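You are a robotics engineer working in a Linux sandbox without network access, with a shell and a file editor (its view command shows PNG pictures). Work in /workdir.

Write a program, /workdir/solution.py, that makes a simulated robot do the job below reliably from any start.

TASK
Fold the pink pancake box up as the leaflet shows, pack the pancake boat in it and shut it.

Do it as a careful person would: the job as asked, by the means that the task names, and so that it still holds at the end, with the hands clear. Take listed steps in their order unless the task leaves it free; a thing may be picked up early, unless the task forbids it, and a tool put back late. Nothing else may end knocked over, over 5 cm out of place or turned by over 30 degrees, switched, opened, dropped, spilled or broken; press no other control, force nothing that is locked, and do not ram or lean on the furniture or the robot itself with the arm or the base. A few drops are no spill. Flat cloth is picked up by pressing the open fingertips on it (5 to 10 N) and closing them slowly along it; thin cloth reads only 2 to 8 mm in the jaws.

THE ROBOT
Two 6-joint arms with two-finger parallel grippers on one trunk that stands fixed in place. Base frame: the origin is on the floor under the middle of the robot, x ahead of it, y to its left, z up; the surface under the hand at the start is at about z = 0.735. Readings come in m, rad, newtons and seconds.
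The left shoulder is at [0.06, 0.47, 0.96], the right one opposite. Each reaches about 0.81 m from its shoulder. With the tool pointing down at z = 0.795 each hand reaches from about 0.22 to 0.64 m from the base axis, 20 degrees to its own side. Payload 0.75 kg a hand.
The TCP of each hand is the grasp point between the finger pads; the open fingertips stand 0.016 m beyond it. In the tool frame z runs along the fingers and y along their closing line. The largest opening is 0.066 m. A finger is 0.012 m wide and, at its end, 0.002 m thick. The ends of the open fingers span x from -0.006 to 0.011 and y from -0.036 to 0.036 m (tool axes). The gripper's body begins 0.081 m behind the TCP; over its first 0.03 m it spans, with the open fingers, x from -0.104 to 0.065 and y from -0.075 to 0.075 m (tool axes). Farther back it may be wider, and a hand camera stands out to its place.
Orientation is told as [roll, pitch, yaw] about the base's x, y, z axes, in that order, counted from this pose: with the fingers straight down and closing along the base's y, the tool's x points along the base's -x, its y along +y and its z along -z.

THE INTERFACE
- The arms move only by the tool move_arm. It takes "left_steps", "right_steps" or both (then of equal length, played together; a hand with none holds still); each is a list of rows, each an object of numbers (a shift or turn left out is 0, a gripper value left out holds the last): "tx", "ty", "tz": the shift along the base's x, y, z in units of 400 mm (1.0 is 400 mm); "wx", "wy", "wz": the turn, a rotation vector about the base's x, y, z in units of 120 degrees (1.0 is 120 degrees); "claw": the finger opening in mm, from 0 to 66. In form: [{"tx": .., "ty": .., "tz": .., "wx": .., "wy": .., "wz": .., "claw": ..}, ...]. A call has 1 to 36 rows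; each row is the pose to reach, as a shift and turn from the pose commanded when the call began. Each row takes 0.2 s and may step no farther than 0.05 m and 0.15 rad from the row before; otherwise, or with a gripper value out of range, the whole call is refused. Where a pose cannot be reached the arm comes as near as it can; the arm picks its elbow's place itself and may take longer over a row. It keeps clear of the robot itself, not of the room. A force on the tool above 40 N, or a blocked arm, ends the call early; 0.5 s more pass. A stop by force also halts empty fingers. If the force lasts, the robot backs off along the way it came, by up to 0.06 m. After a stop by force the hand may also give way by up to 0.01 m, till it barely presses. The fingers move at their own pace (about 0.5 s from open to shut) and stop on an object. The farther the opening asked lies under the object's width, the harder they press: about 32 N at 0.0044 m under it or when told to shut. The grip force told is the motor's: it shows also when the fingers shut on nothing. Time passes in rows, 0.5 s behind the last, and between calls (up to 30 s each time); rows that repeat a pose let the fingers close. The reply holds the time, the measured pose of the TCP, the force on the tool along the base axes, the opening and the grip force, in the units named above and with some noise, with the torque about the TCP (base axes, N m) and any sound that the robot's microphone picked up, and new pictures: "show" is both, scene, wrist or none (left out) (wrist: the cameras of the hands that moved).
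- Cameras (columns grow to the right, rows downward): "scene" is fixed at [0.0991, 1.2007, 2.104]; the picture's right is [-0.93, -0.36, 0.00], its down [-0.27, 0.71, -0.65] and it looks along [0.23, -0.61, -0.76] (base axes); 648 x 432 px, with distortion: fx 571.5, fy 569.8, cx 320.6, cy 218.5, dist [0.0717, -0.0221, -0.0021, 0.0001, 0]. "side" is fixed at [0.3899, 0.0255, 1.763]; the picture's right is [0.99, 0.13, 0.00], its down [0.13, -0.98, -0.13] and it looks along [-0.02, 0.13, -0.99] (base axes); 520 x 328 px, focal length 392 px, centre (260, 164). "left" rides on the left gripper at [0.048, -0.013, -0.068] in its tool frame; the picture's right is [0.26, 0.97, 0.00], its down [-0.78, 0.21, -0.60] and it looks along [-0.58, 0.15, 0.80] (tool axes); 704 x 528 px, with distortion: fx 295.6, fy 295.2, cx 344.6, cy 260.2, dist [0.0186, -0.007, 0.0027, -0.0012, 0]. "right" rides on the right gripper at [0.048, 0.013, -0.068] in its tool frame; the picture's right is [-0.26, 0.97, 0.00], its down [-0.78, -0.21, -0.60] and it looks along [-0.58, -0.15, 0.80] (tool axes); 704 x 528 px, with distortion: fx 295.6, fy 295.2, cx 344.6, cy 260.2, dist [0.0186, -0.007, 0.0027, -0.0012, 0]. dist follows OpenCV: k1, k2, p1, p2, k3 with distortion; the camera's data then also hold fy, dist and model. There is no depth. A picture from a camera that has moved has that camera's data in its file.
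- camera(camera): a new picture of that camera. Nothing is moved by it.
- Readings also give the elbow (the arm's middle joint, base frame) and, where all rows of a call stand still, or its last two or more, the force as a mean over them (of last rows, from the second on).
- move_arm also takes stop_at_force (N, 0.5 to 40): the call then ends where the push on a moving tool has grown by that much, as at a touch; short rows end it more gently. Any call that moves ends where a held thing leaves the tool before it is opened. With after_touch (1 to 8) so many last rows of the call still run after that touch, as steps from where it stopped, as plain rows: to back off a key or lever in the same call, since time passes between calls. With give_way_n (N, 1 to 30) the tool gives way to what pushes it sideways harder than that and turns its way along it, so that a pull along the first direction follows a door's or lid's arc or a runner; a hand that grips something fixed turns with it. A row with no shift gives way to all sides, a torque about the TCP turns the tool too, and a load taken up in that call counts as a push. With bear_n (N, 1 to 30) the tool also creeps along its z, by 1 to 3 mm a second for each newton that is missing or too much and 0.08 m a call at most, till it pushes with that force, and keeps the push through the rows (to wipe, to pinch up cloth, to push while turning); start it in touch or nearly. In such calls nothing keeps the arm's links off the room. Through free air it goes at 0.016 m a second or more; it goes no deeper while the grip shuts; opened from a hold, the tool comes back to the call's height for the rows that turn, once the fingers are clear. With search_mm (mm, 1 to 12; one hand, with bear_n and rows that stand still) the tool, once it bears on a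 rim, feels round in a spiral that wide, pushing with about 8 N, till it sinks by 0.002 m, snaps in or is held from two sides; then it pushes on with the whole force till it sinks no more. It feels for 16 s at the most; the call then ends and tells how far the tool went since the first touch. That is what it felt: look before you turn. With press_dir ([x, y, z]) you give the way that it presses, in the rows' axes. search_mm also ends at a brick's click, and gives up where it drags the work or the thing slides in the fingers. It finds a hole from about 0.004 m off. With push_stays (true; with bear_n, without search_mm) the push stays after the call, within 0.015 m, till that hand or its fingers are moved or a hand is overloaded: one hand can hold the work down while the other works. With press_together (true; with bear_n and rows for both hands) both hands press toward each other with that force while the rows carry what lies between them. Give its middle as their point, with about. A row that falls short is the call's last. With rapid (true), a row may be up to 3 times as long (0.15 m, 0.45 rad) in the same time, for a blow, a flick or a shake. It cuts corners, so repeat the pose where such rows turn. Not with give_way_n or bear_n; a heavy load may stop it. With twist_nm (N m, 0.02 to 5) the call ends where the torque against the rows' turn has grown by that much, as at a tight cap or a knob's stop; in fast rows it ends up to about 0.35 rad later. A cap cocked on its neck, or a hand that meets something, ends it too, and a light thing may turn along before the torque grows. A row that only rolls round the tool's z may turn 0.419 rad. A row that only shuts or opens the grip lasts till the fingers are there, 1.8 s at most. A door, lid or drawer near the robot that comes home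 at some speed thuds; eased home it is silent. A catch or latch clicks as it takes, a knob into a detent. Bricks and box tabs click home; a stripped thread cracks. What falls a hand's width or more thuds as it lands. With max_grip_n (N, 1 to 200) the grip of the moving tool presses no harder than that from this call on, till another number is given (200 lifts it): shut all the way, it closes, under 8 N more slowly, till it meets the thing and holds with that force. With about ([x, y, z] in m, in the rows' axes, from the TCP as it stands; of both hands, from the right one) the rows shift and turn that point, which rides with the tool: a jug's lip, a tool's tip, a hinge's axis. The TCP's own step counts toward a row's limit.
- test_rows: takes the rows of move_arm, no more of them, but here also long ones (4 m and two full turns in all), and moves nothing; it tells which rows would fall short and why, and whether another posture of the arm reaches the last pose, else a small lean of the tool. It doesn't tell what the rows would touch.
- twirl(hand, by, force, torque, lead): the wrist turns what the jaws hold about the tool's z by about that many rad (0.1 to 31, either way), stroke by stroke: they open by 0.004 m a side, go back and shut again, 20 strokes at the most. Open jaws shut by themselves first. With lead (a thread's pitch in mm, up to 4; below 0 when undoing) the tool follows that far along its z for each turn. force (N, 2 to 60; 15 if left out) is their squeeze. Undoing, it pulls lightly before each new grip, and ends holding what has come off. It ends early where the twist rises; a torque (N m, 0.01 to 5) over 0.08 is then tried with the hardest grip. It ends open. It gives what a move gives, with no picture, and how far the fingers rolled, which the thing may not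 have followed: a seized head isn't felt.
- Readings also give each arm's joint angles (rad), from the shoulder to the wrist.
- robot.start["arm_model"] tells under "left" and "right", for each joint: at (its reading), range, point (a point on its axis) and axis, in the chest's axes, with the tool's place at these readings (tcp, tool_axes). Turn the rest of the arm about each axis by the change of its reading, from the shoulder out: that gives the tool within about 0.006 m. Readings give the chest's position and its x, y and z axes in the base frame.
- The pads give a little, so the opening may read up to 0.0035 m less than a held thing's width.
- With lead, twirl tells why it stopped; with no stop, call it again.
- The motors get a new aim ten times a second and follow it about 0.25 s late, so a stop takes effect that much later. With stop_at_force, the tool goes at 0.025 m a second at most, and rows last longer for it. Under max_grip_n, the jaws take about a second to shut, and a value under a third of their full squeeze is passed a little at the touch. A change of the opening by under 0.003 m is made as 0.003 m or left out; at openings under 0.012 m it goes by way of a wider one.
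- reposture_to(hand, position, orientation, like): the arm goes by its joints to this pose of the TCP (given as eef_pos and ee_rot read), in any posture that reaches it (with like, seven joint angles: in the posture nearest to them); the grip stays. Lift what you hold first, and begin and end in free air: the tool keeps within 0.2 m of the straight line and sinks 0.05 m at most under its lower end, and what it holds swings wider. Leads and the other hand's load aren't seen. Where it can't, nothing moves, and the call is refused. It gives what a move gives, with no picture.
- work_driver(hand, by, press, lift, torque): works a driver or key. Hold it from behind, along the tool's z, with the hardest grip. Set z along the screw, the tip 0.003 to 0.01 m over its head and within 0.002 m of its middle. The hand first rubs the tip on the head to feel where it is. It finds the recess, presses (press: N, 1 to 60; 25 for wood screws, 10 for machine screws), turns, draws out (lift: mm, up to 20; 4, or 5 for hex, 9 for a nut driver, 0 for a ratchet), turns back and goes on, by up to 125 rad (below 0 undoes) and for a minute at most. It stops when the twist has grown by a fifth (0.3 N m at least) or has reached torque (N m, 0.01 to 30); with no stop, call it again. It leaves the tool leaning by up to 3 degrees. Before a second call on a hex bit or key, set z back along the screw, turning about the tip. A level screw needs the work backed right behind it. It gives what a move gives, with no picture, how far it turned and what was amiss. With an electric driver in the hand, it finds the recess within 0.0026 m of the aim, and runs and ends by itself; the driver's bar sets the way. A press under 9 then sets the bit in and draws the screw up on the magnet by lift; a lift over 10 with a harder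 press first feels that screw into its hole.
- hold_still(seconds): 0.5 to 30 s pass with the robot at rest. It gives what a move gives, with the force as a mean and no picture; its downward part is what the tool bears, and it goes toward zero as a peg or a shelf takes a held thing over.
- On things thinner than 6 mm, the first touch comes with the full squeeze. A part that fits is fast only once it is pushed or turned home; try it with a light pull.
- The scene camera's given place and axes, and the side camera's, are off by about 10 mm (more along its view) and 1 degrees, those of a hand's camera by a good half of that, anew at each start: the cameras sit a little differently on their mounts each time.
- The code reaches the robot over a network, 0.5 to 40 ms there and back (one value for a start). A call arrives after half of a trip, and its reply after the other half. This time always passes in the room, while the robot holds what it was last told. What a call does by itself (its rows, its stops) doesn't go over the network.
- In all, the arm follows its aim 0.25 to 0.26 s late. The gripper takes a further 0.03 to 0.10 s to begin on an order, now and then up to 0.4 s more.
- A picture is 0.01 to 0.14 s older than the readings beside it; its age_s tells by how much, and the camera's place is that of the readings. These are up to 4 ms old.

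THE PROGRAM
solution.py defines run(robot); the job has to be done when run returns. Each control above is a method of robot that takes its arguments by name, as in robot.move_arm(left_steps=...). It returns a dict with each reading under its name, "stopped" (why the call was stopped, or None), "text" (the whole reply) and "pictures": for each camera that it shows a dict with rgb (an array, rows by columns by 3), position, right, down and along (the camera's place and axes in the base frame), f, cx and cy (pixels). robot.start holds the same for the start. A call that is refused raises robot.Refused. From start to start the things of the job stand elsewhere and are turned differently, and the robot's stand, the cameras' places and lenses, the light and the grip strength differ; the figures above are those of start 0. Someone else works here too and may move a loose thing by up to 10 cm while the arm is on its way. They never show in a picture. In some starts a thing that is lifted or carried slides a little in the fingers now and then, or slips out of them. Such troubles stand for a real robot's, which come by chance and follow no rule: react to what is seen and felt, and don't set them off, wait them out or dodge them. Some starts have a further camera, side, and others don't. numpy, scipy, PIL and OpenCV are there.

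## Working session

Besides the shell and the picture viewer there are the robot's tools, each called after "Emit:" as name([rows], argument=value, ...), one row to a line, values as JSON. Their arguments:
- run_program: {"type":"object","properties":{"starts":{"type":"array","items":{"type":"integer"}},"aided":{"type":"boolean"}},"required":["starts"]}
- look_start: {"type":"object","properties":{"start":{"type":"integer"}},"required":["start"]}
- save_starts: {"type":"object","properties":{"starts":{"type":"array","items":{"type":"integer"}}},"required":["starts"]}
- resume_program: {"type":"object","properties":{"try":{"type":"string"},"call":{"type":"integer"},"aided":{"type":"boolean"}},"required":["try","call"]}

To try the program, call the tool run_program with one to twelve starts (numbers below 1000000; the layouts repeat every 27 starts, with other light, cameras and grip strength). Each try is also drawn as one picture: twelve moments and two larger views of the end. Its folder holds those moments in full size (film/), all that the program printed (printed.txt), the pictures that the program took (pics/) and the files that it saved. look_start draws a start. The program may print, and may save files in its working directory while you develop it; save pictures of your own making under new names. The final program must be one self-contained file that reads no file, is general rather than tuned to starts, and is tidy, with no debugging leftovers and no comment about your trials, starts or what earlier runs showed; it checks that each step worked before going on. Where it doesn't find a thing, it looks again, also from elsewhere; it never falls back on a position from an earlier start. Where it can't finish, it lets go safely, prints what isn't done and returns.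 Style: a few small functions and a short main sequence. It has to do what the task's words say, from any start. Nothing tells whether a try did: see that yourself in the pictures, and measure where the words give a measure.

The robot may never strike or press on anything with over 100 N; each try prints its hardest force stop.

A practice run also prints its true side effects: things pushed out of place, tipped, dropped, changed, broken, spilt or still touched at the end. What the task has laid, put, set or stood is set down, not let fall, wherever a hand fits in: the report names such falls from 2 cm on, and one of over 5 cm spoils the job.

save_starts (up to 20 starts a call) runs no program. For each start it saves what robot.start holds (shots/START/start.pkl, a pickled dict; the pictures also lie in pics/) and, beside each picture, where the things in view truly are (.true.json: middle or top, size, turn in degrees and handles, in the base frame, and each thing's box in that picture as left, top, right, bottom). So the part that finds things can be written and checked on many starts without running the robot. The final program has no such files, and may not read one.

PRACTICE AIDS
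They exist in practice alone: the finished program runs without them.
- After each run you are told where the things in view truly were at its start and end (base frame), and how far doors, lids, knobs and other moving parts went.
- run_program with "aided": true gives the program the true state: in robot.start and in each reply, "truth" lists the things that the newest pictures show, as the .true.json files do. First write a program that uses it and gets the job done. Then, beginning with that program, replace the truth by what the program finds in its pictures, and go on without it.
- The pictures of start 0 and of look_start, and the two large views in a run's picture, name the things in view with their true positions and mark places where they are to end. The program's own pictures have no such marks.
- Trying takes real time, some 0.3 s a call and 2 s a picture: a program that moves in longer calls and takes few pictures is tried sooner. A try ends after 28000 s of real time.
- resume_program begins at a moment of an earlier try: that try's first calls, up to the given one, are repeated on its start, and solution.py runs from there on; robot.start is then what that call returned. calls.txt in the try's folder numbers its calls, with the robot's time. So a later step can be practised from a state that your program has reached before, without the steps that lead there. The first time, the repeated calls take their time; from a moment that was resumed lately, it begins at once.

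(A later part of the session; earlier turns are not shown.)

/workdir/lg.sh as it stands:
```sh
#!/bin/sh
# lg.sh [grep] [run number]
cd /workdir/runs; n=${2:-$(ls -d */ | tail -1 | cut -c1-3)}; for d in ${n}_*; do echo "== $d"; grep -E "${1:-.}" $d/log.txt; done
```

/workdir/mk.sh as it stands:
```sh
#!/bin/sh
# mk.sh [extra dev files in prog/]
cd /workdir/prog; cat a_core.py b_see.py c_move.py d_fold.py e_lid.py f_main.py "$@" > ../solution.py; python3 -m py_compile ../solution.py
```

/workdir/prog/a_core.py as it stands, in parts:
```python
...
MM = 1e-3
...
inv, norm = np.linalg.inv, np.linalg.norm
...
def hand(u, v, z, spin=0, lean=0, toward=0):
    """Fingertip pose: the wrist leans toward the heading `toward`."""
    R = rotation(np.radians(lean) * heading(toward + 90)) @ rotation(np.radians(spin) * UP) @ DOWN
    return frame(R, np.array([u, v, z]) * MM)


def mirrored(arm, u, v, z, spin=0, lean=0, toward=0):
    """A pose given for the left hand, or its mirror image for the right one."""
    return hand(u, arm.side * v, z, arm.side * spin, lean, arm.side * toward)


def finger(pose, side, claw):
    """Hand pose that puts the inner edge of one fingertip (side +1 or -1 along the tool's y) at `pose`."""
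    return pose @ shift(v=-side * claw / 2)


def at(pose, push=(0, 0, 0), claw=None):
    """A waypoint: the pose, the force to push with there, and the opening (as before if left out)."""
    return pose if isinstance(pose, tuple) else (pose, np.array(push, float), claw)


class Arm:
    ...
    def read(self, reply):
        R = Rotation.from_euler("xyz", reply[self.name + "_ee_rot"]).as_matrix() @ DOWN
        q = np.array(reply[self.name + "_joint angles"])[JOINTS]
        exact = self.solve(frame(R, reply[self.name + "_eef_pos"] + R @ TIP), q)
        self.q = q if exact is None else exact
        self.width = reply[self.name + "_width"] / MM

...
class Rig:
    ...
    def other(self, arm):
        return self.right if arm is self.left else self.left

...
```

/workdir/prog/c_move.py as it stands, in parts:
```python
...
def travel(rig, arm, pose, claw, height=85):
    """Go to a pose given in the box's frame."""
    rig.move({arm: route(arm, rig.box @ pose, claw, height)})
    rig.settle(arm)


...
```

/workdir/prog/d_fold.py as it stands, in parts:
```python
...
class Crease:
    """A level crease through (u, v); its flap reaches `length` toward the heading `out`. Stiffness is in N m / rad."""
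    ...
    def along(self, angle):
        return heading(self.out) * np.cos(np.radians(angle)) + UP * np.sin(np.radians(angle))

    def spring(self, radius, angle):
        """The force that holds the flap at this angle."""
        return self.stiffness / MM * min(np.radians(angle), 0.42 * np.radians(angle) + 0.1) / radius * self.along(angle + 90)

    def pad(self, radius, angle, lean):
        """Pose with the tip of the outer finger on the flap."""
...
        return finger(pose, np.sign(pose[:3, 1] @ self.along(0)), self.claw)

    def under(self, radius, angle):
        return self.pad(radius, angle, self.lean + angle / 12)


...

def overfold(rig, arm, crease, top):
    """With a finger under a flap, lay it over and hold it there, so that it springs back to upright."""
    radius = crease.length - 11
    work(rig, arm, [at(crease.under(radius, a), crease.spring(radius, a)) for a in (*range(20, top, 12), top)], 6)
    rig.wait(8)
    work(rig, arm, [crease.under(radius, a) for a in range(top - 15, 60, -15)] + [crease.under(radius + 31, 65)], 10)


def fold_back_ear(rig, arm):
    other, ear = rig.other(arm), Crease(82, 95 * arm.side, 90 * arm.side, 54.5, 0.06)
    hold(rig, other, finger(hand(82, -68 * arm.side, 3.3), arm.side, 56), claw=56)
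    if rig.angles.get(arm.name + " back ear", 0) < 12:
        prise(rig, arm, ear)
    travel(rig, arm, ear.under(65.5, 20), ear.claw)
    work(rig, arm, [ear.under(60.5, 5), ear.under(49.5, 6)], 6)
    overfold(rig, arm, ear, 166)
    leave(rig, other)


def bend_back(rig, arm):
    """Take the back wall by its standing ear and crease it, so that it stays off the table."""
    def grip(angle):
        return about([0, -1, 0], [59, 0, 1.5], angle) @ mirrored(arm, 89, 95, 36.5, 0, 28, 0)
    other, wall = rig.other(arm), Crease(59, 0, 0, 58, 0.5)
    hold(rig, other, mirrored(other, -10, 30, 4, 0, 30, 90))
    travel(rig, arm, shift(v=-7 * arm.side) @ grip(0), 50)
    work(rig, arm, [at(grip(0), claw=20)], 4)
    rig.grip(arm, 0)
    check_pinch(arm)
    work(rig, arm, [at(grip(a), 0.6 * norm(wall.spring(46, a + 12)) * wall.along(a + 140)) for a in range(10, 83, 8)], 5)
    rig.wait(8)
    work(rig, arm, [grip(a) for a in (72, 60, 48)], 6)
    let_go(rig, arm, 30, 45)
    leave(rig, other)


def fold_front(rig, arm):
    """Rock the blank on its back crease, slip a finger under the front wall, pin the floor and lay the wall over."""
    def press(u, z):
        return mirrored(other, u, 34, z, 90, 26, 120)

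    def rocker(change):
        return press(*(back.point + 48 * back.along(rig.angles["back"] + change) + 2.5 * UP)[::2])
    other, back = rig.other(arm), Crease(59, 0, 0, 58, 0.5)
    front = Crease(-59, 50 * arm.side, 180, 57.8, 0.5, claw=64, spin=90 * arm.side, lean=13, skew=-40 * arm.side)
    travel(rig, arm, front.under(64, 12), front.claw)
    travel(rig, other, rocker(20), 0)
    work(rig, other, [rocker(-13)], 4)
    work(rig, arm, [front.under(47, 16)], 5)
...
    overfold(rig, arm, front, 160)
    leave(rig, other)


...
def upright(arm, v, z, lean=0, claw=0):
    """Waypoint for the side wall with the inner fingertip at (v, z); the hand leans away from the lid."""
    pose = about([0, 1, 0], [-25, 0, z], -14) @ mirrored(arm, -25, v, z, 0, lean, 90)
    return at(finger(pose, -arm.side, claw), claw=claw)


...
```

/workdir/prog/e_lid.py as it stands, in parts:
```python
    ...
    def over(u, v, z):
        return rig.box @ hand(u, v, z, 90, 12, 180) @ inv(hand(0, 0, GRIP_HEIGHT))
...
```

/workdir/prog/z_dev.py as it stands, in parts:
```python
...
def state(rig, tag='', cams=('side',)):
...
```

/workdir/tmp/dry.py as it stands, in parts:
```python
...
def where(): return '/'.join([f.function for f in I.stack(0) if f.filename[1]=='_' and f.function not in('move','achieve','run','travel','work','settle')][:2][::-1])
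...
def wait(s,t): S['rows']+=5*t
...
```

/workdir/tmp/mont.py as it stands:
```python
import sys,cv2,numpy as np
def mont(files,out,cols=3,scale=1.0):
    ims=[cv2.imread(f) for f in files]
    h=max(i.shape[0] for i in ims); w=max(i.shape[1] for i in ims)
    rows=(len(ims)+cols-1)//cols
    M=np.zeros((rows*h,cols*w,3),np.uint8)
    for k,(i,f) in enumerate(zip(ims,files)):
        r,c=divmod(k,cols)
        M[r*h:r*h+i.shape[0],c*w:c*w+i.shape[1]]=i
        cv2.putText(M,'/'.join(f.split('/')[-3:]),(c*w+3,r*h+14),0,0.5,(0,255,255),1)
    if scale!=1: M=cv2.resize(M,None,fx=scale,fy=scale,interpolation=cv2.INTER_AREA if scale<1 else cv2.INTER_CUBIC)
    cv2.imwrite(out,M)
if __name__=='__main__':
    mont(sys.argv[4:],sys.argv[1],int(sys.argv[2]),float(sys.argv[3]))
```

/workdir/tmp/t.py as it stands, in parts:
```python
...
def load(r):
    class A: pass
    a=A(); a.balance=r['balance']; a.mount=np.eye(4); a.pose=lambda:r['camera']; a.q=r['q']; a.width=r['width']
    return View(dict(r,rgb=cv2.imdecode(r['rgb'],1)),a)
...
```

```bash
cd /workdir; ./lg.sh; ls runs/047_start10/pics | grep png | tr '\n' ' '
```

```text
== 047_start10
#116 0s STEP 3 bend_back
#124 260s bend_back:778 moved 1,0,0.2 t0 LbE=101 RbE=103 |l [90 95 37] e[1 0 0] F[12 -11 -3] w20.0 |r [-8 -30 3] e[2 0 -1] F[-2 -4 21] w0.0
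#127 268s bend_back:781 moved 1,0,0.2 t0 LbE=90 b=67 lid=-3 |l [38 95 44] e[10 0 7] F[8 -3 14] w2.0 |r [-8 -30 3] e[2 0 -1] F[-7 -4 21] w0.0
#130 279s bend_back:783 moved -1,1,1.3 t0 b=36 |l [59 98 48] e[6 3 1] F[-1 5 1] w1.8 |r [-9 -29 3] e[1 1 -1] F[-3 -2 20] w0.0
#135 292s see[achieve] 0.96 box 301,2,-0.8 err -0.2,-0.3,-0.1 b=31(33) LbE=95(89)
#135 292s STEP 4 slide
#140 311s see[slide] 0.96 box 362,1,-0.1 err 0.1,-0.0,0.0
#145 328s see[slide] 0.96 box 370,-0,0.1 err -0.1,0.5,-0.3
#145 328s STEP 5 fold_front
#158 355s fold_front:799 moved 2,-0,-0.3 t12 b=28 |l [102 31 18] e[-3 -3 1] F[-5 4 2] w0.0 |r [-91 -50 22] e[-1 0 2] F[1 4 -2] w66.0
#161 357s fold_front:800 moved 3,-0,0.3 t11 |l [103 32 18] e[-2 -2 1] F[-5 4 2] w0.0 |r [-74 -52 19] e[-1 -2 -1] F[-3 -6 2] w66.0
#164 360s fold_front:801 moved 3,-0,0.3 t11 |l [19 34 35] e[1 0 0] F[5 -6 -5] w0.0 |r [-73 -52 19] e[0 -1 -1] F[-3 -4 2] w66.0
#172 372s overfold:755 moved 4,-1,2.0 t0 RbE=130 b=46 f=4 |l [19 31 5] e[1 -3 1] F[10 -7 26] w0.0 |r [13 -49 25] e[-2 3 -3] F[0 10 10] w66.0
#176 385s overfold:757 moved 4,-1,2.0 t0 b=34 RbE=103 |l [18 31 5] e[0 -3 1] F[3 -1 30] w0.0 |r [-62 -52 77] e[-1 -2 -2] F[2 4 -4] w66.0
#181 398s see[achieve] 0.95 box 373,-1,2.4 err 0.2,-0.5,0.2 f=6(4) LfE=-1(0) RfE=-2(0)
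#193 425s fold_front:799 moved 2,0,-0.2 t13 b=31 |l [101 30 20] e[-4 -4 0] F[-5 5 3] w0.0 |r [-90 -49 25] e[0 2 4] F[1 2 -4] w66.0
#196 427s fold_front:800 moved 2,-1,0.4 t11 |l [101 30 20] e[-3 -4 1] F[-5 5 2] w0.0 |r [-73 -51 20] e[-1 -1 0] F[-3 -5 2] w66.0
#199 430s fold_front:801 moved 2,-1,0.4 t11 |l [17 34 34] e[-1 0 -1] F[4 -5 -4] w0.0 |r [-73 -50 20] e[0 0 0] F[-3 -5 2] w66.0
#207 442s overfold:755 moved 5,-3,2.6 t0 RbE=131 b=48 |l [18 30 5] e[0 -4 1] F[7 -3 26] w0.0 |r [13 -50 23] e[-2 2 -5] F[1 8 10] w66.0
#211 455s overfold:757 moved 5,-3,2.6 t0 b=32 RbE=103 |l [18 30 5] e[0 -4 1] F[2 -3 30] w0.0 |r [-62 -53 78] e[-1 -3 -1] F[1 2 -4] w66.0
#216 468s see[achieve] 0.96 box 378,-4,4.9 err 0.0,0.0,-0.1 f=5(4) LfE=-1(0) RfE=-2(0)
#228 496s fold_front:799 moved 2,-0,0.2 t11 b=28 lid=0 |l [101 31 19] e[-3 -3 1] F[-7 5 4] w0.0 |r [-88 -48 20] e[2 2 0] F[-1 -2 1] w66.0
#231 497s fold_front:800 moved 2,-0,0.2 t11 |l [102 31 19] e[-3 -3 1] F[-5 5 3] w0.0 |r [-73 -51 19] e[-1 -1 -1] F[-3 -6 2] w66.0
#234 501s fold_front:801 moved 2,-0,0.2 t11 |l [17 34 34] e[-1 0 -1] F[6 -5 -4] w0.0 |r [-73 -51 19] e[0 0 -1] F[-3 -4 1] w66.0
#240 512s STOPPED achieve:1121/fold_front:803/overfold:755 stopped in row 24 (left hand): the force on the tool passed its limit at 40 N (the readings are from after the stop); the commanded pose is now the measured one
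#242 514s RECOVER stopped in row 24 (left hand): the force on the tool passed its limit at 40 N (the readings are from after the stop); the commanded pose is now the measured one
#250 532s see[achieve] 0.95 box 399,-2,14.9 err 0.1,-0.6,0.0 f=79(81) LfE=-0(-1) RfE=-10(-1)
#250 532s FAILED fold front failed three times
#250 532s RECOVER fold front failed three times
144_right.png 153_scene.png 156_scene.png 159_scene.png 163_left.png 164_right.png 169_left.png 170_right.png 175_left.png 176_right.png 190_scene.png 191_right.png 193_scene.png 194_right.png 196_scene.png 197_right.png 204_scene.png 205_right.png 208_scene.png 209_right.png 213_left.png 214_right.png 226_scene.png 227_right.png 229_scene.png 230_right.png 232_scene.png 233_right.png 240_scene.png 241_right.png 244_scene.png 245_right.png 249_left.png 250_right.png 262_scene.png 263_right.png 265_scene.png 266_right.png 268_scene.png 269_right.png 285_left.png 286_right.png 
```

```bash
cd /workdir/runs/047_start10/pics; python3 /workdir/tmp/mont.py /workdir/tmp/a.png 2 0.9 191_right.png 194_right.png 205_right.png 204_scene.png
```

```text
(no output)
```

View /workdir/tmp/a.png

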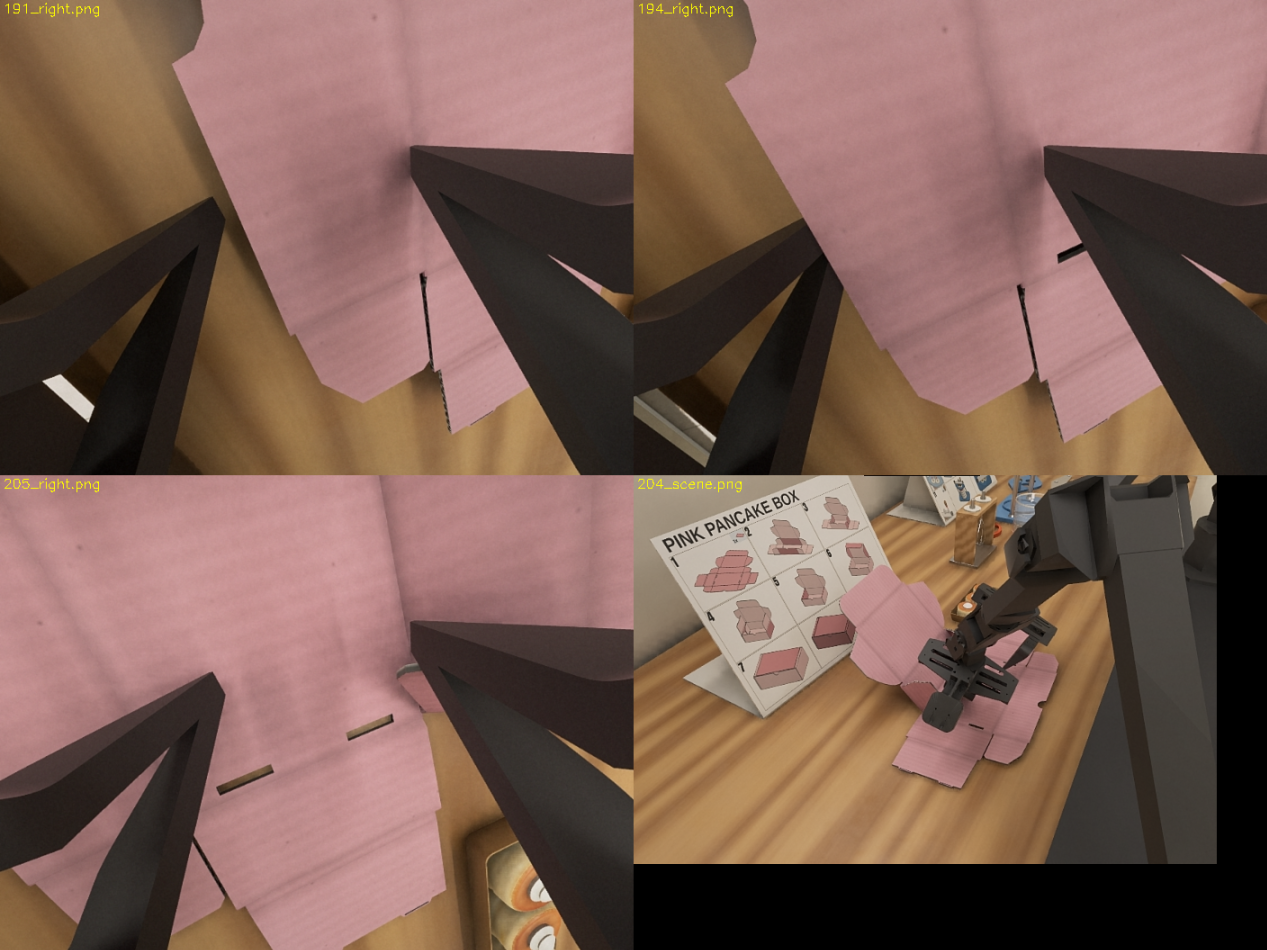

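```bash
cd /workdir; python3 - <<'E'
import json,glob
for s in (4,22,10):
    T={x['name']:x for f in glob.glob(f'/workdir/shots/{s}/pics/*.true.json') for x in json.load(open(f))['things']}
    print(s,[ (n,T[n]) for n in T if not n.startswith('pink pancake box') and 'boat' not in n][:4])
E
python3 tmp/mont.py tmp/a.png 2 1 shots/4/pics/000_scene.png shots/4/pics/000_side.png shots/22/pics/000_scene.png shots/22/pics/000_side.png
```

```text
4 []
22 []
10 []
```

View /workdir/tmp/a.png

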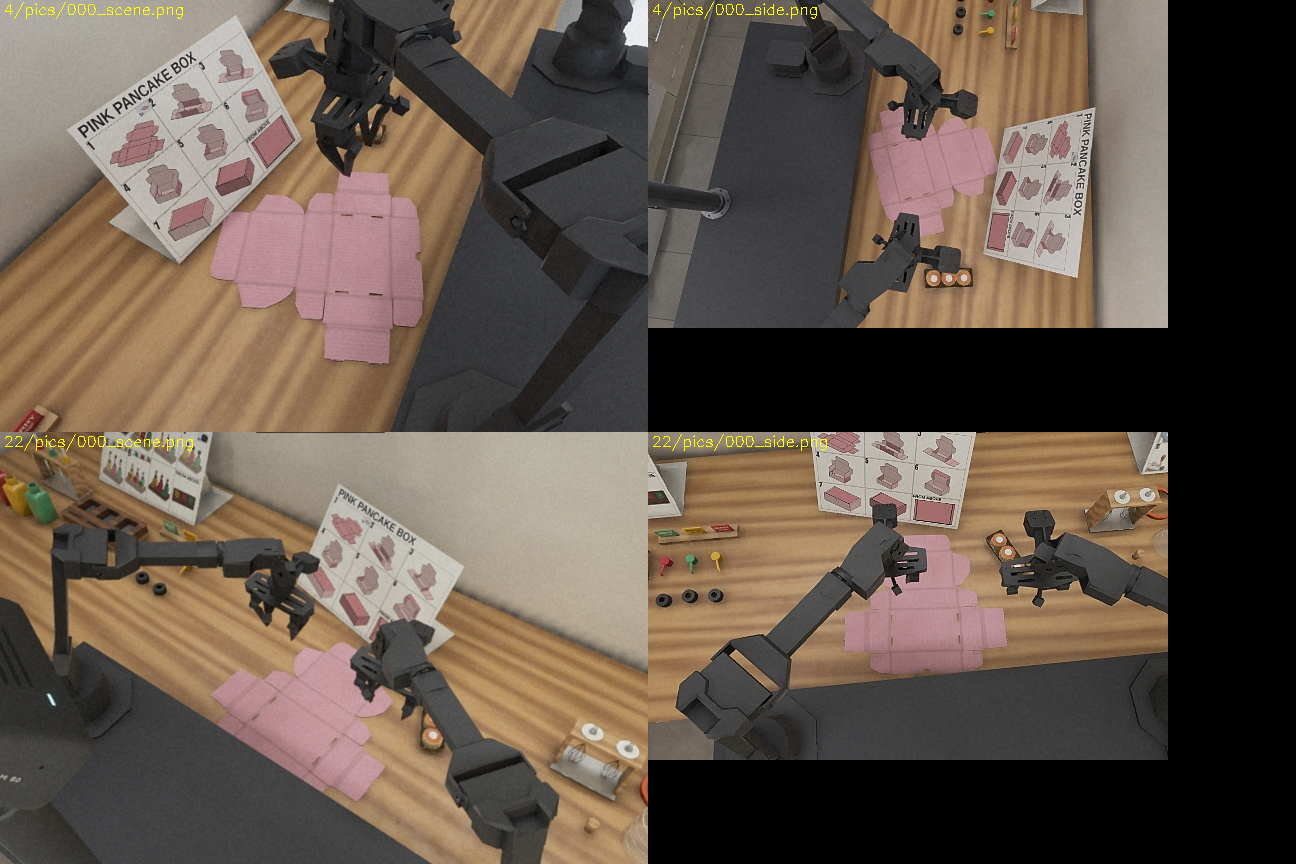

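```bash
cd /workdir
python3 - <<'E'
p='prog/d_fold.py'; s=open(p).read()
s=s.replace('''    def pad(self, radius, angle, lean):
        """Pose with the tip of the outer finger on the flap."""
        pose = hand(*(self.point + radius * self.along(angle)), self.spin, lean, self.toward)
        return finger(pose, np.sign(pose[:3, 1] @ self.along(0)), self.claw)

    def under(self, radius, angle):
        return self.pad(radius, angle, self.lean + angle / 12)
''','''    def pad(self, radius, angle, lean, claw=None):
        """Pose with the tip of the outer finger on the flap."""
        pose = hand(*(self.point + radius * self.along(angle)), self.spin, lean, self.toward)
        return finger(pose, np.sign(pose[:3, 1] @ self.along(0)), claw or self.claw)

    def under(self, radius, angle, push=(0, 0, 0)):
        """Waypoint with that finger behind the flap; the other one closes up as the flap goes over."""
        claw = np.interp(angle, [60, 130], [self.claw, 24])
        return at(self.pad(radius, angle, self.lean + angle / 12, claw), push, claw)
''')
a=s.index('def overfold'); b=s.index('def fold_back_ear')
s=s[:a]+'''def overfold(rig, arm, crease, top):
    """With a finger under a flap, lay it over and hold it there, so that it springs back to upright."""
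    def bend(angle):
        depth, ahead = np.interp(angle, [30, 90], [18, 11]), np.interp(angle, [30, 80], [18, 0])
        return crease.under(crease.length - depth, angle, crease.spring(crease.length - 11, angle + ahead))
    work(rig, arm, [bend(a) for a in (*range(20, top, 12), top)], 6)
    rig.wait(8)
    work(rig, arm, [crease.under(crease.length - 11, a) for a in range(top - 15, 60, -15)] + [crease.under(crease.length + 20, 65)], 10)


'''+s[b:]
s=s.replace('travel(rig, arm, ear.under(65.5, 20), ear.claw)','travel(rig, arm, ear.pad(65.5, 20, 26), ear.claw)')
s=s.replace('Crease(-59, 50 * arm.side, 180, 57.8, 0.5, claw=64, spin=90 * arm.side, lean=13, skew=-40 * arm.side)','Crease(-59, 25 * arm.side, 180, 57.8, 0.5, claw=64, spin=90 * arm.side, lean=22, skew=-25 * arm.side)')
s=s.replace('front.under(64, 12), front.claw','front.pad(64, 10, 11), front.claw').replace('[front.under(47, 16)]','[front.under(41, 13)]').replace('rocker(-13)','rocker(-11)')
s=s.replace('mirrored(other, u, 34, z, 90, 26, 120)','mirrored(other, u, 15, z, 90, 28, 90)')
s=s.replace('0.6 * norm(wall','0.9 * norm(wall')
open(p,'w').write(s)
E
python3 tmp/dry.py 10 | tr ';' '\n' | grep -E "back_ear|bend_back|fold_front|limit|reach|stand|Not|Letting"
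cat > prog/x.py <<'E'
RESUME,STOP=('047_start10',5),7
_work,_hold=work,hold
def work(rig,arm,w,speed):
    if 'overfold' in where() and len(w)>10:
        for k in range(0,len(w),3): _work(rig,arm,w[k:k+3],speed); state(rig,'arc%d'%k,['side'])
        return
    _work(rig,arm,w,speed)
    if 'fold_front:' in where() or 'fold_front_ear' in where(): state(rig,where().split('/')[-1],['side'])
def hold(*a): _hold(*a); state(a[0],'held',['side','right'])
E
./mk.sh z_dev.py x.py
```

```text
Letting go: the right hand cannot reach [ 0.294 -0.026  0.02 ]
Letting go: the right hand cannot reach [ 0.294 -0.026  0.02 ]
Letting go: the right hand cannot reach [ 0.294 -0.026  0.02 ]
Not done: fold tray, fill, close
Letting go: fold front failed three times
10 409s fold_back_ear/hold r box 3 knuckle@[ 65 -84  54]
 fold_back_ear/prise r box 3 knuckle@[ 65 -84  54]
 fold_tray/fold_back_ear r box 3 knuckle@[ 65 -84  54]
 fold_back_ear/overfold r box 3 knuckle@[ 65 -84  54]
 fold_back_ear/leave r box 3 knuckle@[ 65 -84  54]
 fold_tray/bend_back l stand 0 
 fold_tray/fold_front l box -4 rail@[171  86 100]
```

```bash
cd /workdir; sed -i 's/claw=64, spin=90 \* arm.side, lean=22, skew=-25 \* arm.side/claw=64, spin=-90 * arm.side, lean=22, skew=-25 * arm.side/' prog/d_fold.py; python3 tmp/dry.py 10 | tr ';' '\n' | grep -E "bend_back|fold_front|limit|reach|stand|Not|Letting"
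```

```text
 fold_tray/bend_back l stand 0 
 fold_tray/fold_front l box -4 rail@[171  86 100]
 fold_front/hold l box 1 rail@[52 84 67]
 fold_front/overfold l box 1 rail@[52 84 67]
 fold_front/leave l box 1 rail@[52 84 67]
 fold_tray/fold_front_ear hands 8 Lhousing/Rhousing@[-103   -6  170]
```

```bash
cd /workdir; sed -i 's/mirrored(other, u, 15, z, 90, 28, 90)/mirrored(other, u, 15, z, 90, 25, 100)/' prog/d_fold.py; python3 tmp/dry.py 10 | tr ';' '\n' | grep -E "bend_back|fold_front|limit|reach|stand|Not|Letting"; ./mk.sh z_dev.py x.py
```

```text
 fold_tray/bend_back l stand 0 
 fold_tray/fold_front l box 2 rail@[171  86 100]
 fold_front/hold l box 6 rail@[52 84 67]
 fold_front/overfold l box 6 rail@[52 84 67]
 fold_front/overfold hands 6 Rknuckle/Lcamera@[-13 -10  95]
 fold_front/leave l box 6 rail@[52 84 67]
 fold_tray/fold_front_ear hands 8 Lhousing/Rhousing@[-103   -6  170]
```

Emit:
resume_program(try="047_start10", call=145, aided=true)

```text
start 10: the program ran to its end; ended at 534 s after 123 calls; force stops 1, the hardest at 41 N; side effects: none; picture: runs/048_start10/film.png
truly, at the start (base frame, m): pink pancake box middle [0.305, 0.002, 0.736], turned -92.0 degrees; pancake boat middle [0.484, -0.24, 0.753], turned 55.0 degrees; pink pancake box inside top [0.309, 0.001, 0.738], turned -92.0 degrees; pink pancake box left outer wall middle [0.309, 0.129, 0.736], turned to -0.0 degrees (shut 90.0, open 0.0); pink pancake box left back ear middle [0.395, 0.12, 0.736], turned to 0.0 degrees (shut 90.0, open 0.0); pink pancake box left wall top middle [0.31, 0.161, 0.736], turned to 0.0 degrees (shut 90.0, open 0.0); pink pancake box left inner wall middle [0.311, 0.193, 0.736], turned to 0.0 degrees (shut 90.0, open 0.0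); pink pancake box right inner wall middle [0.3, -0.19, 0.736], turned to 0.0 degrees (shut 90.0, open 0.0); pink pancake box back wall middle [0.393, -0.001, 0.736], turned to -0.0 degrees (shut 90.0, open 0.0); pink pancake box left front ear middle [0.222, 0.125, 0.736], turned to -0.0 degrees (shut 90.0, open 0.0); pink pancake box right wall top middle [0.301, -0.158, 0.736], turned to 0.0 degrees (shut 90.0, open 0.0); pink pancake box left lid wing middle [0.484, 0.105, 0.736], turned to 0.0 degrees (shut 90.0, open 0.0); pink pancake box right outer wall middle [0.302, -0.126, 0.736], turned to -0.0 degrees (shut 90.0, open 0.0); pink pancake box front wall middle [0.218, 0.004, 0.736], turned to 0.0 degrees (shut 90.0, open 0.0); pink pancake box right back ear middle [0.389, -0.122, 0.736], turned to 0.0 degrees (shut 90.0, open 0.0); pink pancake box lid middle [0.48, -0.003, 0.736], turned to -0.0 degrees (shut 90.0, open 0.0)
truly, at the end (base frame, m): pink pancake box middle [0.386, 0.006, 0.737], turned -84.0 degrees; pancake boat middle [0.49, -0.253, 0.753], turned 85.0 degrees; pink pancake box inside top [0.39, 0.006, 0.738], turned -84.0 degrees; pink pancake box right front ear middle [0.359, -0.088, 0.768], turned to 100.2 degrees (shut 90.0, open 0.0); pink pancake box left front ear middle [0.339, 0.091, 0.768], turned to 101.4 degrees (shut 90.0, open 0.0); pink pancake box left wall top middle [0.368, 0.165, 0.737], turned to 0.0 degrees (shut 90.0, open 0.0); pink pancake box left outer wall middle [0.372, 0.132, 0.737], turned to -0.0 degrees (shut 90.0, open 0.0); pink pancake box left inner wall middle [0.365, 0.196, 0.737], turned to -0.0 degrees (shut 90.0, open 0.0); pink pancake box left back ear middle [0.446, 0.108, 0.773], turned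 to 89.3 degrees (shut 90.0, open 0.0); pink pancake box right wall top middle [0.404, -0.153, 0.737], turned to 0.1 degrees (shut 90.0, open 0.0); pink pancake box right outer wall middle [0.4, -0.121, 0.737], turned to 0.0 degrees (shut 90.0, open 0.0); pink pancake box right inner wall middle [0.407, -0.185, 0.737], turned to -0.0 degrees (shut 90.0, open 0.0); pink pancake box right back ear middle [0.467, -0.075, 0.772], turned to 102.3 degrees (shut 90.0, open 0.0); pink pancake box front wall middle [0.323, -0.001, 0.765], turned to 81.9 degrees (shut 90.0, open 0.0); pink pancake box left lid wing middle [0.535, 0.132, 0.79], turned to 0.2 degrees (shut 90.0, open 0.0); pink pancake box back wall middle [0.47, 0.015, 0.75], turned to 27.8 degrees (shut 90.0, open 0.0)
truly, parts that move: pink pancake box left outer wall turns from 90 (shut) to 0 (open) degrees: -0 at the start, -0 to 0.9 on the way, -0 at the end; pink pancake box left back ear turns from 90 (shut) to 0 (open) degrees: 0 at the start, 0 to 102.9 on the way, 89.3 at the end; pink pancake box left wall top turns from 90 (shut) to 0 (open) degrees: 0 at the start, 0 to 0.1 on the way, 0 at the end; pink pancake box left inner wall turns from 90 (shut) to 0 (open) degrees: 0 at the start, 0 to 0 on the way, -0 at the end; pink pancake box right inner wall turns from 90 (shut) to 0 (open) degrees: 0 at the start, 0 to 0 on the way, -0 at the end; pink pancake box back wall turns from 90 (shut) to 0 (open) degrees: -0 at the start, -0 to 67.5 on the way, 27.8 at the end; pink pancake box left front ear turns from 90 (shut) to 0 (open) degrees: -0 at the start, -78.9 to 171.2 on the way, 101.4 at the end; pink pancake box right wall top turns from 90 (shut) to 0 (open) degrees: 0 at the start, 0 to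 0.1 on the way, 0.1 at the end
Letting go: stopped in row 6 (left hand): the force on the tool passed its limit at 41 N (the readings are from after the stop); the commanded pose is now the measured one
```

```bash
cd /workdir; ./lg.sh
```

```text
== 048_start10
#145 0s STEP 5 fold_front
#150 345s fold_front:803 moved 1,-0,-0.3 t8 b=25 LbE=89 RbE=102 |l [102 14 19] e[-2 -1 0] F[-9 6 3] w0.0 |r [-92 -27 16] e[-1 -2 -2] F[0 0 2] w66.0
#152 346s fold_front:804 moved 7,-0,0.3 t9 |l [103 14 19] e[-2 -1 0] F[-6 6 2] w0.0 |r [-70 -26 21] e[-1 0 0] F[3 7 -4] w66.0
#154 350s fold_front:805 moved 7,-0,0.3 t9 |l [18 15 35] e[0 0 0] F[7 -7 -4] w0.0 |r [-70 -26 22] e[-1 0 0] F[2 7 -4] w66.0
#161 356s held moved 8,-2,0.9 t0 f=15 |l [19 11 5] e[1 -4 1] F[2 1 29] w0.0 |r [-74 -25 22] e[-5 1 1] F[0 4 -4] w66.0
#163 358s arc0 moved 8,-2,0.9 t0 f=36 |l [19 11 5] e[1 -4 1] F[6 -1 29] w0.0 |r [-66 -24 43] e[-7 2 1] F[-6 5 -4] w66.0
#165 360s arc3 moved 8,-2,0.9 t0 f=79 |l [19 11 5] e[1 -4 1] F[7 0 29] w0.0 |r [-37 -30 58] e[6 -3 1] F[-2 7 -6] w53.0
#167 362s arc6 moved 8,-2,0.9 t0 f=130 |l [19 11 5] e[1 -4 1] F[10 -1 31] w0.0 |r [-7 -40 48] e[18 -14 -3] F[-4 1 4] w32.3
#168 364s STOPPED achieve:1125/fold_front:807/overfold:759 stopped in row 6 (left hand): the force on the tool passed its limit at 41 N (the readings are from after the stop); the commanded pose is now the measured one
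#170 365s RECOVER stopped in row 6 (left hand): the force on the tool passed its limit at 41 N (the readings are from after the stop); the commanded pose is now the measured one
#178 384s see[achieve] 0.96 box 386,2,6.0 err -0.7,-1.3,-0.2 f=84(85) LfE=-14(-14) RfE=-14(-14)
#189 406s fold_front:803 moved 1,0,-0.3 t6 b=22 f=79 lid=4 RfE=-14 LfE=-14 |l [103 12 19] e[-2 -3 2] F[-10 6 5] w0.0 |r [-89 -25 19] e[1 0 2] F[2 5 -2] w66.0
#191 407s fold_front:804 moved 2,0,-0.3 t9 b=25 |l [103 12 19] e[-2 -3 2] F[-8 6 4] w0.0 |r [-68 -26 22] e[1 0 0] F[4 8 -4] w65.8
#193 411s fold_front:805 moved 1,0,-0.3 t0 lid=0 |l [17 15 32] e[-1 0 -3] F[7 -6 -4] w0.0 |r [-68 -26 22] e[1 0 1] F[2 6 -4] w65.8
#199 416s held moved 1,0,-0.3 t0 |l [19 15 5] e[1 0 1] F[-2 2 28] w0.0 |r [-69 -26 23] e[0 0 2] F[2 4 -3] w65.8
#201 418s arc0 moved 1,0,-0.3 t0 |l [19 15 5] e[1 0 1] F[1 4 30] w0.0 |r [-43 -31 49] e[16 -5 7] F[4 7 -4] w65.8
#203 420s arc3 moved 1,0,-0.3 t0 f=103 |l [19 14 5] e[1 -1 1] F[0 7 31] w0.0 |r [-26 -36 63] e[18 -10 5] F[0 1 -3] w52.2
#205 422s arc6 moved 1,0,-0.3 t0 f=136 |l [19 14 5] e[1 -1 1] F[5 3 30] w0.0 |r [-5 -41 51] e[20 -15 1] F[-4 -3 4] w31.8
#207 423s arc9 moved 1,0,-0.3 t0 f=151 RfE=-42 LfE=-42 |l [19 14 5] e[1 -1 1] F[5 2 31] w0.0 |r [11 -41 33] e[19 -16 4] F[-5 -7 21] w23.8
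#209 424s arc12 moved 1,0,-0.3 t0 f=161 RfE=-77 LfE=-77 |l [19 14 5] e[1 -1 1] F[1 4 31] w0.0 |r [16 -42 25] e[21 -16 1] F[-1 -2 18] w23.8
#212 437s overfold:761 moved 1,0,-0.3 t0 f=82 RfE=-44 LfE=-45 |l [19 15 5] e[1 0 1] F[-3 2 30] w0.0 |r [-65 -27 82] e[-1 -1 -2] F[3 5 -3] w60.2
#217 450s see[achieve] 0.95 box 386,2,5.7 err -0.7,0.2,0.1 f=82(82) LfE=-46(-45) RfE=-47(-44)
#217 450s STEP 6 fold_front_ear
#223 459s fold_front_ear:818 moved 1,-0,-0.1 t0 |l [-59 52 32] e[0 0 0] F[-3 4 4] w35.7 |r [-53 -144 150] e[3 1 0] F[-2 -2 0] w66.0
#226 461s fold_front_ear:819 moved -1,2,-0.7 t0 |l [-64 53 31] e[-1 1 0] F[4 -6 3] w1.8 |r [-53 -144 150] e[3 1 0] F[-2 -2 0] w66.0
#228 463s see[fold_front_ear] 0.95 box 386,4,4.6 err 0.6,0.7,-0.4 f=81(82)
#231 471s fold_front_ear:822 moved 1,3,2.7 t0 RfE=130 b=27 |l [-64 50 31] e[-1 2 0] F[3 -4 4] w2.0 |r [-57 -78 33] e[2 -3 -1] F[-2 -4 3] w47.8
#233 473s fold_front_ear:823 moved 1,3,2.1 t0 RfE=169 |l [-65 51 31] e[-1 3 0] F[2 -3 6] w1.8 |r [-56 -62 33] e[3 -2 -1] F[-3 -6 3] w10.3
#236 483s fold_front_ear:825 moved 1,3,2.1 t0 RfE=100 |l [-65 51 31] e[-1 3 0] F[2 -1 5] w1.8 |r [-58 -104 34] e[1 1 -1] F[5 5 -6] w50.0
#241 491s see[achieve] 0.95 box 385,5,6.4 err -0.3,-1.9,0.2 RfE=104(100)
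#241 491s STEP 7 fold_front_ear
#247 499s fold_front_ear:818 moved 0,2,-0.2 t0 |l [-21 152 150] e[3 0 0] F[-3 2 0] w65.8 |r [-60 -52 31] e[-1 0 -1] F[-4 -4 3] w36.0
#250 502s fold_front_ear:819 moved -1,1,0.4 t0 |l [-20 152 151] e[3 0 1] F[-3 2 0] w65.8 |r [-64 -53 31] e[-1 -1 -1] F[4 4 4] w1.8
#252 503s see[fold_front_ear] 0.95 box 384,5,7.1 err 0.2,-1.0,-0.3 f=81(82)
#258 514s fold_front_ear:822 moved 3,-3,-2.6 t0 LfE=132 |l [-56 78 34] e[3 3 -1] F[-2 5 2] w48.0 |r [-63 -54 31] e[-1 -3 -1] F[2 3 6] w2.0
#260 516s fold_front_ear:823 moved 2,-3,-2.1 t0 LfE=171 |l [-57 62 33] e[3 2 -1] F[-3 4 2] w9.2 |r [-63 -55 31] e[-1 -3 -1] F[2 2 5] w2.0
#263 526s fold_front_ear:825 moved 1,-2,-1.5 t0 LfE=102 |l [-60 105 32] e[-1 0 -2] F[4 -5 -6] w50.3 |r [-64 -54 31] e[-1 -3 -1] F[1 1 5] w1.8
#268 534s see[achieve] 0.96 box 383,3,6.3 err -0.4,-0.9,0.1 LfE=102(101)
#268 534s STOP
```

```bash
cd /workdir
python3 - <<'E'
p='prog/d_fold.py'; s=open(p).read()
s=s.replace('np.interp(angle, [30, 80], [18, 0])','np.interp(angle, [30, 80], [32, 0])').replace('180, 57.8, 0.5, claw','180, 57.8, 0.36, claw')
s=s.replace('''    travel(rig, arm, front.pad(64, 10, 11), front.claw)
    travel(rig, other, rocker(20), 0)
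    work(rig, other, [rocker(-11)], 4)
    work(rig, arm, [front.under(41, 13)], 5)
    work(rig, other, [rocker(10), press(18, 35)], 8)
    hold(rig, other, press(18, 4), 22, 0, 30)
''','''    travel(rig, arm, front.pad(64, 14, 12), front.claw)
    if rig.angles.get("front", 0) < 25:
        travel(rig, other, rocker(20), 0)
        work(rig, other, [rocker(-13)], 4)
        work(rig, arm, [front.pad(55, 17, 18), front.under(43, 15)], 4)
        work(rig, other, [rocker(10), press(22, 35)], 8)
    hold(rig, other, press(22, 4), 19, 0, min(85, other.goal[2, 3] / MM))
''')
open(p,'w').write(s)
E
python3 tmp/dry.py 10 | tr ';' '\n' | grep -E "bend_back|fold_front|limit|reach|stand|Not|Letting"
cat > prog/x.py <<'E'
RESUME,STOP=('047_start10',5),13
_work,_hold=work,hold
def work(rig,arm,w,speed):
    if 'overfold' in where():
        state(rig,'pre',['side'])
        for k in range(0,len(w),3): _work(rig,arm,w[k:k+3],speed); state(rig,'arc%d'%k,['side'])
        return
    _work(rig,arm,w,speed)
    if 'fold_front_ear' not in where(): state(rig,where().split('/')[-1],['side'])
E
./mk.sh z_dev.py x.py
```

```text
 fold_tray/bend_back l stand 0 
 fold_tray/fold_front l box 2 rail@[171  86 100]
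 fold_front/hold l box 5 rail@[52 84 67]
 fold_front/overfold l box 5 rail@[52 84 67]
 fold_front/overfold hands 7 Rknuckle/Lcamera@[ -9 -10  95]
 fold_front/leave l box 5 rail@[52 84 67]
 fold_tray/fold_front_ear hands 8 Lhousing/Rhousing@[-103   -6  170]
```

Emit:
resume_program(try="047_start10", call=145, aided=true)

```text
start 10: the program ran to its end; ended at 490 s after 91 calls; force stops 3, the hardest at 44 N; side effects: none; picture: runs/049_start10/film.png
truly, at the start (base frame, m): pink pancake box middle [0.305, 0.002, 0.736], turned -92.0 degrees; pancake boat middle [0.484, -0.24, 0.753], turned 55.0 degrees; pink pancake box inside top [0.309, 0.001, 0.738], turned -92.0 degrees; pink pancake box left outer wall middle [0.309, 0.129, 0.736], turned to -0.0 degrees (shut 90.0, open 0.0); pink pancake box left back ear middle [0.395, 0.12, 0.736], turned to 0.0 degrees (shut 90.0, open 0.0); pink pancake box left wall top middle [0.31, 0.161, 0.736], turned to 0.0 degrees (shut 90.0, open 0.0); pink pancake box left inner wall middle [0.311, 0.193, 0.736], turned to 0.0 degrees (shut 90.0, open 0.0); pink pancake box right inner wall middle [0.3, -0.19, 0.736], turned to 0.0 degrees (shut 90.0, open 0.0); pink pancake box back wall middle [0.393, -0.001, 0.736], turned to -0.0 degrees (shut 90.0, open 0.0); pink pancake box left front ear middle [0.222, 0.125, 0.736], turned to -0.0 degrees (shut 90.0, open 0.0); pink pancake box right wall top middle [0.301, -0.158, 0.736], turned to 0.0 degrees (shut 90.0, open 0.0); pink pancake box left lid wing middle [0.484, 0.105, 0.736], turned to 0.0 degrees (shut 90.0, open 0.0); pink pancake box right outer wall middle [0.302, -0.126, 0.736], turned to -0.0 degrees (shut 90.0, open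 0.0); pink pancake box front wall middle [0.218, 0.004, 0.736], turned to 0.0 degrees (shut 90.0, open 0.0); pink pancake box right back ear middle [0.389, -0.122, 0.736], turned to 0.0 degrees (shut 90.0, open 0.0); pink pancake box lid middle [0.48, -0.003, 0.736], turned to -0.0 degrees (shut 90.0, open 0.0)
truly, at the end (base frame, m): pink pancake box middle [0.398, -0.003, 0.737], turned -82.0 degrees; pancake boat middle [0.498, -0.255, 0.753], turned 79.0 degrees; pink pancake box inside top [0.402, -0.002, 0.738], turned -82.0 degrees; pink pancake box right front ear middle [0.341, -0.126, 0.766], turned to -40.5 degrees (shut 90.0, open 0.0); pink pancake box left front ear middle [0.31, 0.101, 0.766], turned to -40.5 degrees (shut 90.0, open 0.0); pink pancake box left inner wall middle [0.372, 0.187, 0.737], turned to -0.1 degrees (shut 90.0, open 0.0); pink pancake box left wall top middle [0.376, 0.156, 0.737], turned to -0.0 degrees (shut 90.0, open 0.0); pink pancake box left back ear middle [0.455, 0.101, 0.773], turned to 89.3 degrees (shut 90.0, open 0.0); pink pancake box left outer wall middle [0.381, 0.124, 0.737], turned to 0.4 degrees (shut 90.0, open 0.0); pink pancake box right wall top middle [0.42, -0.161, 0.737], turned to 0.1 degrees (shut 90.0, open 0.0); pink pancake box right inner wall middle [0.425, -0.193, 0.737], turned to 0.0 degrees (shut 90.0, open 0.0); pink pancake box right outer wall middle [0.416, -0.129, 0.737], turned to -0.0 degrees (shut 90.0, open 0.0); pink pancake box right back ear middle [0.481, -0.081, 0.772], turned to 102.4 degrees (shut 90.0, open 0.0); pink pancake box front wall middle [0.342, -0.01, 0.765], turned to 95.0 degrees (shut 90.0, open 0.0); pink pancake box left lid wing middle [0.543, 0.127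, 0.793], turned to 0.2 degrees (shut 90.0, open 0.0); pink pancake box right lid wing middle [0.573, -0.088, 0.793], turned to -1.3 degrees (shut 90.0, open 0.0)
truly, parts that move: pink pancake box left outer wall turns from 90 (shut) to 0 (open) degrees: -0 at the start, -0 to 0.9 on the way, 0.4 at the end; pink pancake box left back ear turns from 90 (shut) to 0 (open) degrees: 0 at the start, 0 to 89.3 on the way, 89.3 at the end; pink pancake box left wall top turns from 90 (shut) to 0 (open) degrees: 0 at the start, 0 to 0.1 on the way, -0 at the end; pink pancake box left inner wall turns from 90 (shut) to 0 (open) degrees: 0 at the start, -0.1 to 0 on the way, -0.1 at the end; pink pancake box right inner wall turns from 90 (shut) to 0 (open) degrees: 0 at the start, 0 to 0 on the way, 0 at the end; pink pancake box back wall turns from 90 (shut) to 0 (open) degrees: -0 at the start, -0 to 30.8 on the way, 29.2 at the end; pink pancake box left front ear turns from 90 (shut) to 0 (open) degrees: -0 at the start, -76.8 to 0.2 on the way, -40.5 at the end; pink pancake box right wall top turns from 90 (shut) to 0 (open) degrees: 0 at the start, 0 to 0.1 on the way, 0.1 at the end
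Letting go: stopped in row 6 (right hand): the force on the tool passed its limit at 40 N (the readings are from after the stop); the commanded pose is now the measured one
Letting go: stopped in row 2 (left hand): the force on the tool passed its limit at 44 N (the readings are from after the stop); the commanded pose is now the measured one
Letting go: stopped in row 2 (left hand): the force on the tool passed its limit at 40 N (the readings are from after the stop); the commanded pose is now the measured one
Letting go: fold front failed three times
```

```bash
cd /workdir; ./lg.sh; cat runs/049_start10/calls.txt | tail -95 | cut -c1-160 | head -50
```

```text
== 049_start10
#145 0s STEP 5 fold_front
#153 347s fold_front:804 moved 2,-0,-0.3 t11 b=26 LbE=89 RbE=102 |l [102 13 18] e[-3 -2 1] F[-8 6 3] w0.0 |r [-91 -27 20] e[-1 -2 -2] F[0 0 2] w66.0
#155 349s fold_front:805 moved 2,-0,-0.3 t11 |l [103 14 18] e[-2 -1 1] F[-6 4 3] w0.0 |r [-71 -26 23] e[-1 0 0] F[4 8 -4] w66.0
#157 352s fold_front:806 moved 1,1,-0.3 t12 |l [21 15 34] e[-1 0 -1] F[6 -7 -4] w0.0 |r [-72 -26 24] e[-1 0 0] F[2 6 -4] w66.0
#163 358s pre moved 2,-2,0.9 t2 f=16 |l [21 12 7] e[-1 -3 3] F[3 -4 24] w0.0 |r [-77 -23 24] e[-6 3 1] F[1 5 -6] w66.0
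#165 360s arc0 moved 1,-2,0.9 t0 f=44 |l [21 12 5] e[-1 -3 1] F[2 0 28] w0.0 |r [-64 -24 43] e[-4 3 0] F[-2 8 -6] w66.0
#167 362s arc3 moved 1,-2,0.9 t0 f=80 |l [21 12 5] e[-1 -3 1] F[5 0 28] w0.0 |r [-42 -27 55] e[1 -1 -2] F[-1 9 -5] w53.0
#169 363s arc6 moved 1,-2,0.9 t0 f=127 |l [21 12 5] e[-1 -3 1] F[5 1 28] w0.0 |r [-17 -34 47] e[8 -8 -4] F[-4 -2 5] w32.5
#170 366s STOPPED achieve:1126/fold_front:808/overfold:759 stopped in row 6 (right hand): the force on the tool passed its limit at 40 N (the readings are from after the stop); the commanded pose is now the measured one
#172 367s RECOVER stopped in row 6 (right hand): the force on the tool passed its limit at 40 N (the readings are from after the stop); the commanded pose is now the measured one
#180 385s see[achieve] 0.95 box 381,-2,5.1 err -0.8,-0.5,0.1 f=87(88) LfE=-22(-22) RfE=-22(-22)
#187 405s pre moved 1,0,-0.1 t0 f=85 RfE=-22 LfE=-22 |l [22 15 5] e[0 0 1] F[4 -5 25] w0.0 |r [-90 -26 25] e[-1 0 2] F[1 4 -3] w66.0
#189 407s arc0 moved 1,0,-0.1 t0 |l [22 15 5] e[0 0 1] F[2 1 28] w0.0 |r [-46 -32 46] e[13 -6 4] F[2 6 -4] w66.0
#191 409s arc3 moved 1,0,-0.1 t0 f=96 |l [22 15 5] e[0 0 1] F[6 -2 29] w0.0 |r [-32 -34 59] e[11 -7 2] F[1 4 -4] w52.2
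#193 410s arc6 moved 1,0,-0.1 t0 f=132 |l [22 15 5] e[0 0 1] F[6 0 28] w0.0 |r [-11 -36 50] e[13 -10 -1] F[-3 -4 4] w32.3
#195 412s arc9 moved 1,0,-0.1 t0 f=161 RfE=-76 LfE=-76 |l [22 15 5] e[0 0 1] F[3 2 28] w0.0 |r [1 -37 28] e[9 -11 -1] F[-9 -9 18] w25.0
#196 413s STOPPED achieve:1126/fold_front:808/overfold:759 stopped in row 2 (left hand): the force on the tool passed its limit at 44 N (the readings are from after the stop); the commanded pose is now the measured one
#198 415s RECOVER stopped in row 2 (left hand): the force on the tool passed its limit at 44 N (the readings are from after the stop); the commanded pose is now the measured one
#206 434s see[achieve] 0.95 box 389,-2,6.6 err -0.3,-0.7,-0.2 f=94(94) LfE=-39(-38) RfE=-40(-38)
#213 453s pre moved 3,-3,-0.9 t0 f=97 b=29 RfE=-38 LfE=-38 |l [21 15 5] e[-1 0 1] F[2 -3 27] w0.0 |r [-91 -25 23] e[-1 0 0] F[2 4 -3] w66.0
#215 455s arc0 moved 3,-3,-0.9 t0 f=94 |l [21 15 5] e[-1 0 1] F[6 -4 30] w0.0 |r [-46 -31 46] e[13 -5 4] F[4 7 -4] w66.0
#217 457s arc3 moved 3,-3,-0.9 t0 |l [21 15 5] e[-1 0 1] F[8 -5 30] w0.0 |r [-29 -33 62] e[14 -7 4] F[-1 2 -4] w53.0
#219 459s arc6 moved 3,-3,-0.9 t0 f=130 |l [21 15 5] e[-1 0 1] F[3 1 28] w0.0 |r [-11 -37 50] e[14 -11 -1] F[-4 -5 3] w32.5
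#221 460s arc9 moved 3,-3,-0.9 t0 f=161 RfE=-77 LfE=-77 |l [22 15 5] e[0 0 1] F[7 -5 26] w0.0 |r [2 -38 27] e[10 -12 -2] F[-9 -9 17] w25.5
#222 462s STOPPED achieve:1126/fold_front:808/overfold:759 stopped in row 2 (left hand): the force on the tool passed its limit at 40 N (the readings are from after the stop); the commanded pose is now the measured one
#224 463s RECOVER stopped in row 2 (left hand): the force on the tool passed its limit at 40 N (the readings are from after the stop); the commanded pose is now the measured one
#232 482s see[achieve] 0.95 box 395,-5,7.6 err -0.2,-0.8,-0.3 f=98(95) LfE=-42(-40) RfE=-44(-40)
#232 482s FAILED fold front failed three times
#232 482s RECOVER fold front failed three times
142 321.5 s move_arm
143 328.7 s move_arm
144 328.7 s camera
145 328.8 s camera
146 332.9 s move_arm
147 340.7 s move_arm
148 343.2 s move_arm
149 343.9 s move_arm
150 344.6 s move_arm
151 345.4 s move_arm
152 347.3 s move_arm
153 347.3 s camera
154 349.1 s move_arm
155 349.1 s camera
156 352.7 s move_arm
157 352.7 s camera
158 354.7 s move_arm
159 355.4 s move_arm
160 356.1 s move_arm
161 356.8 s move_arm
162 358.8 s move_arm
163 358.8 s camera
164 360.4 s move_arm
165 360.4 s camera
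166 362.2 s move_arm
167 362.2 s camera
168 363.9 s move_arm
169 363.9 s camera
170 366.1 s move_arm
171 366.8 s reposture_to
172 367.5 s reposture_to
173 368.6 s move_arm
174 371.7 s move_arm
175 372.9 s move_arm
176 375.8 s move_arm
177 383.6 s move_arm
178 385.9 s move_arm
179 385.9 s camera
180 386.0 s camera
181 390.9 s move_arm
182 391.6 s move_arm
183 392.3 s move_arm
184 400.6 s move_arm
185 403.3 s move_arm
186 405.2 s move_arm
187 405.2 s camera
188 407.4 s move_arm
189 407.4 s camera
190 409.1 s move_arm
191 409.1 s camera
```

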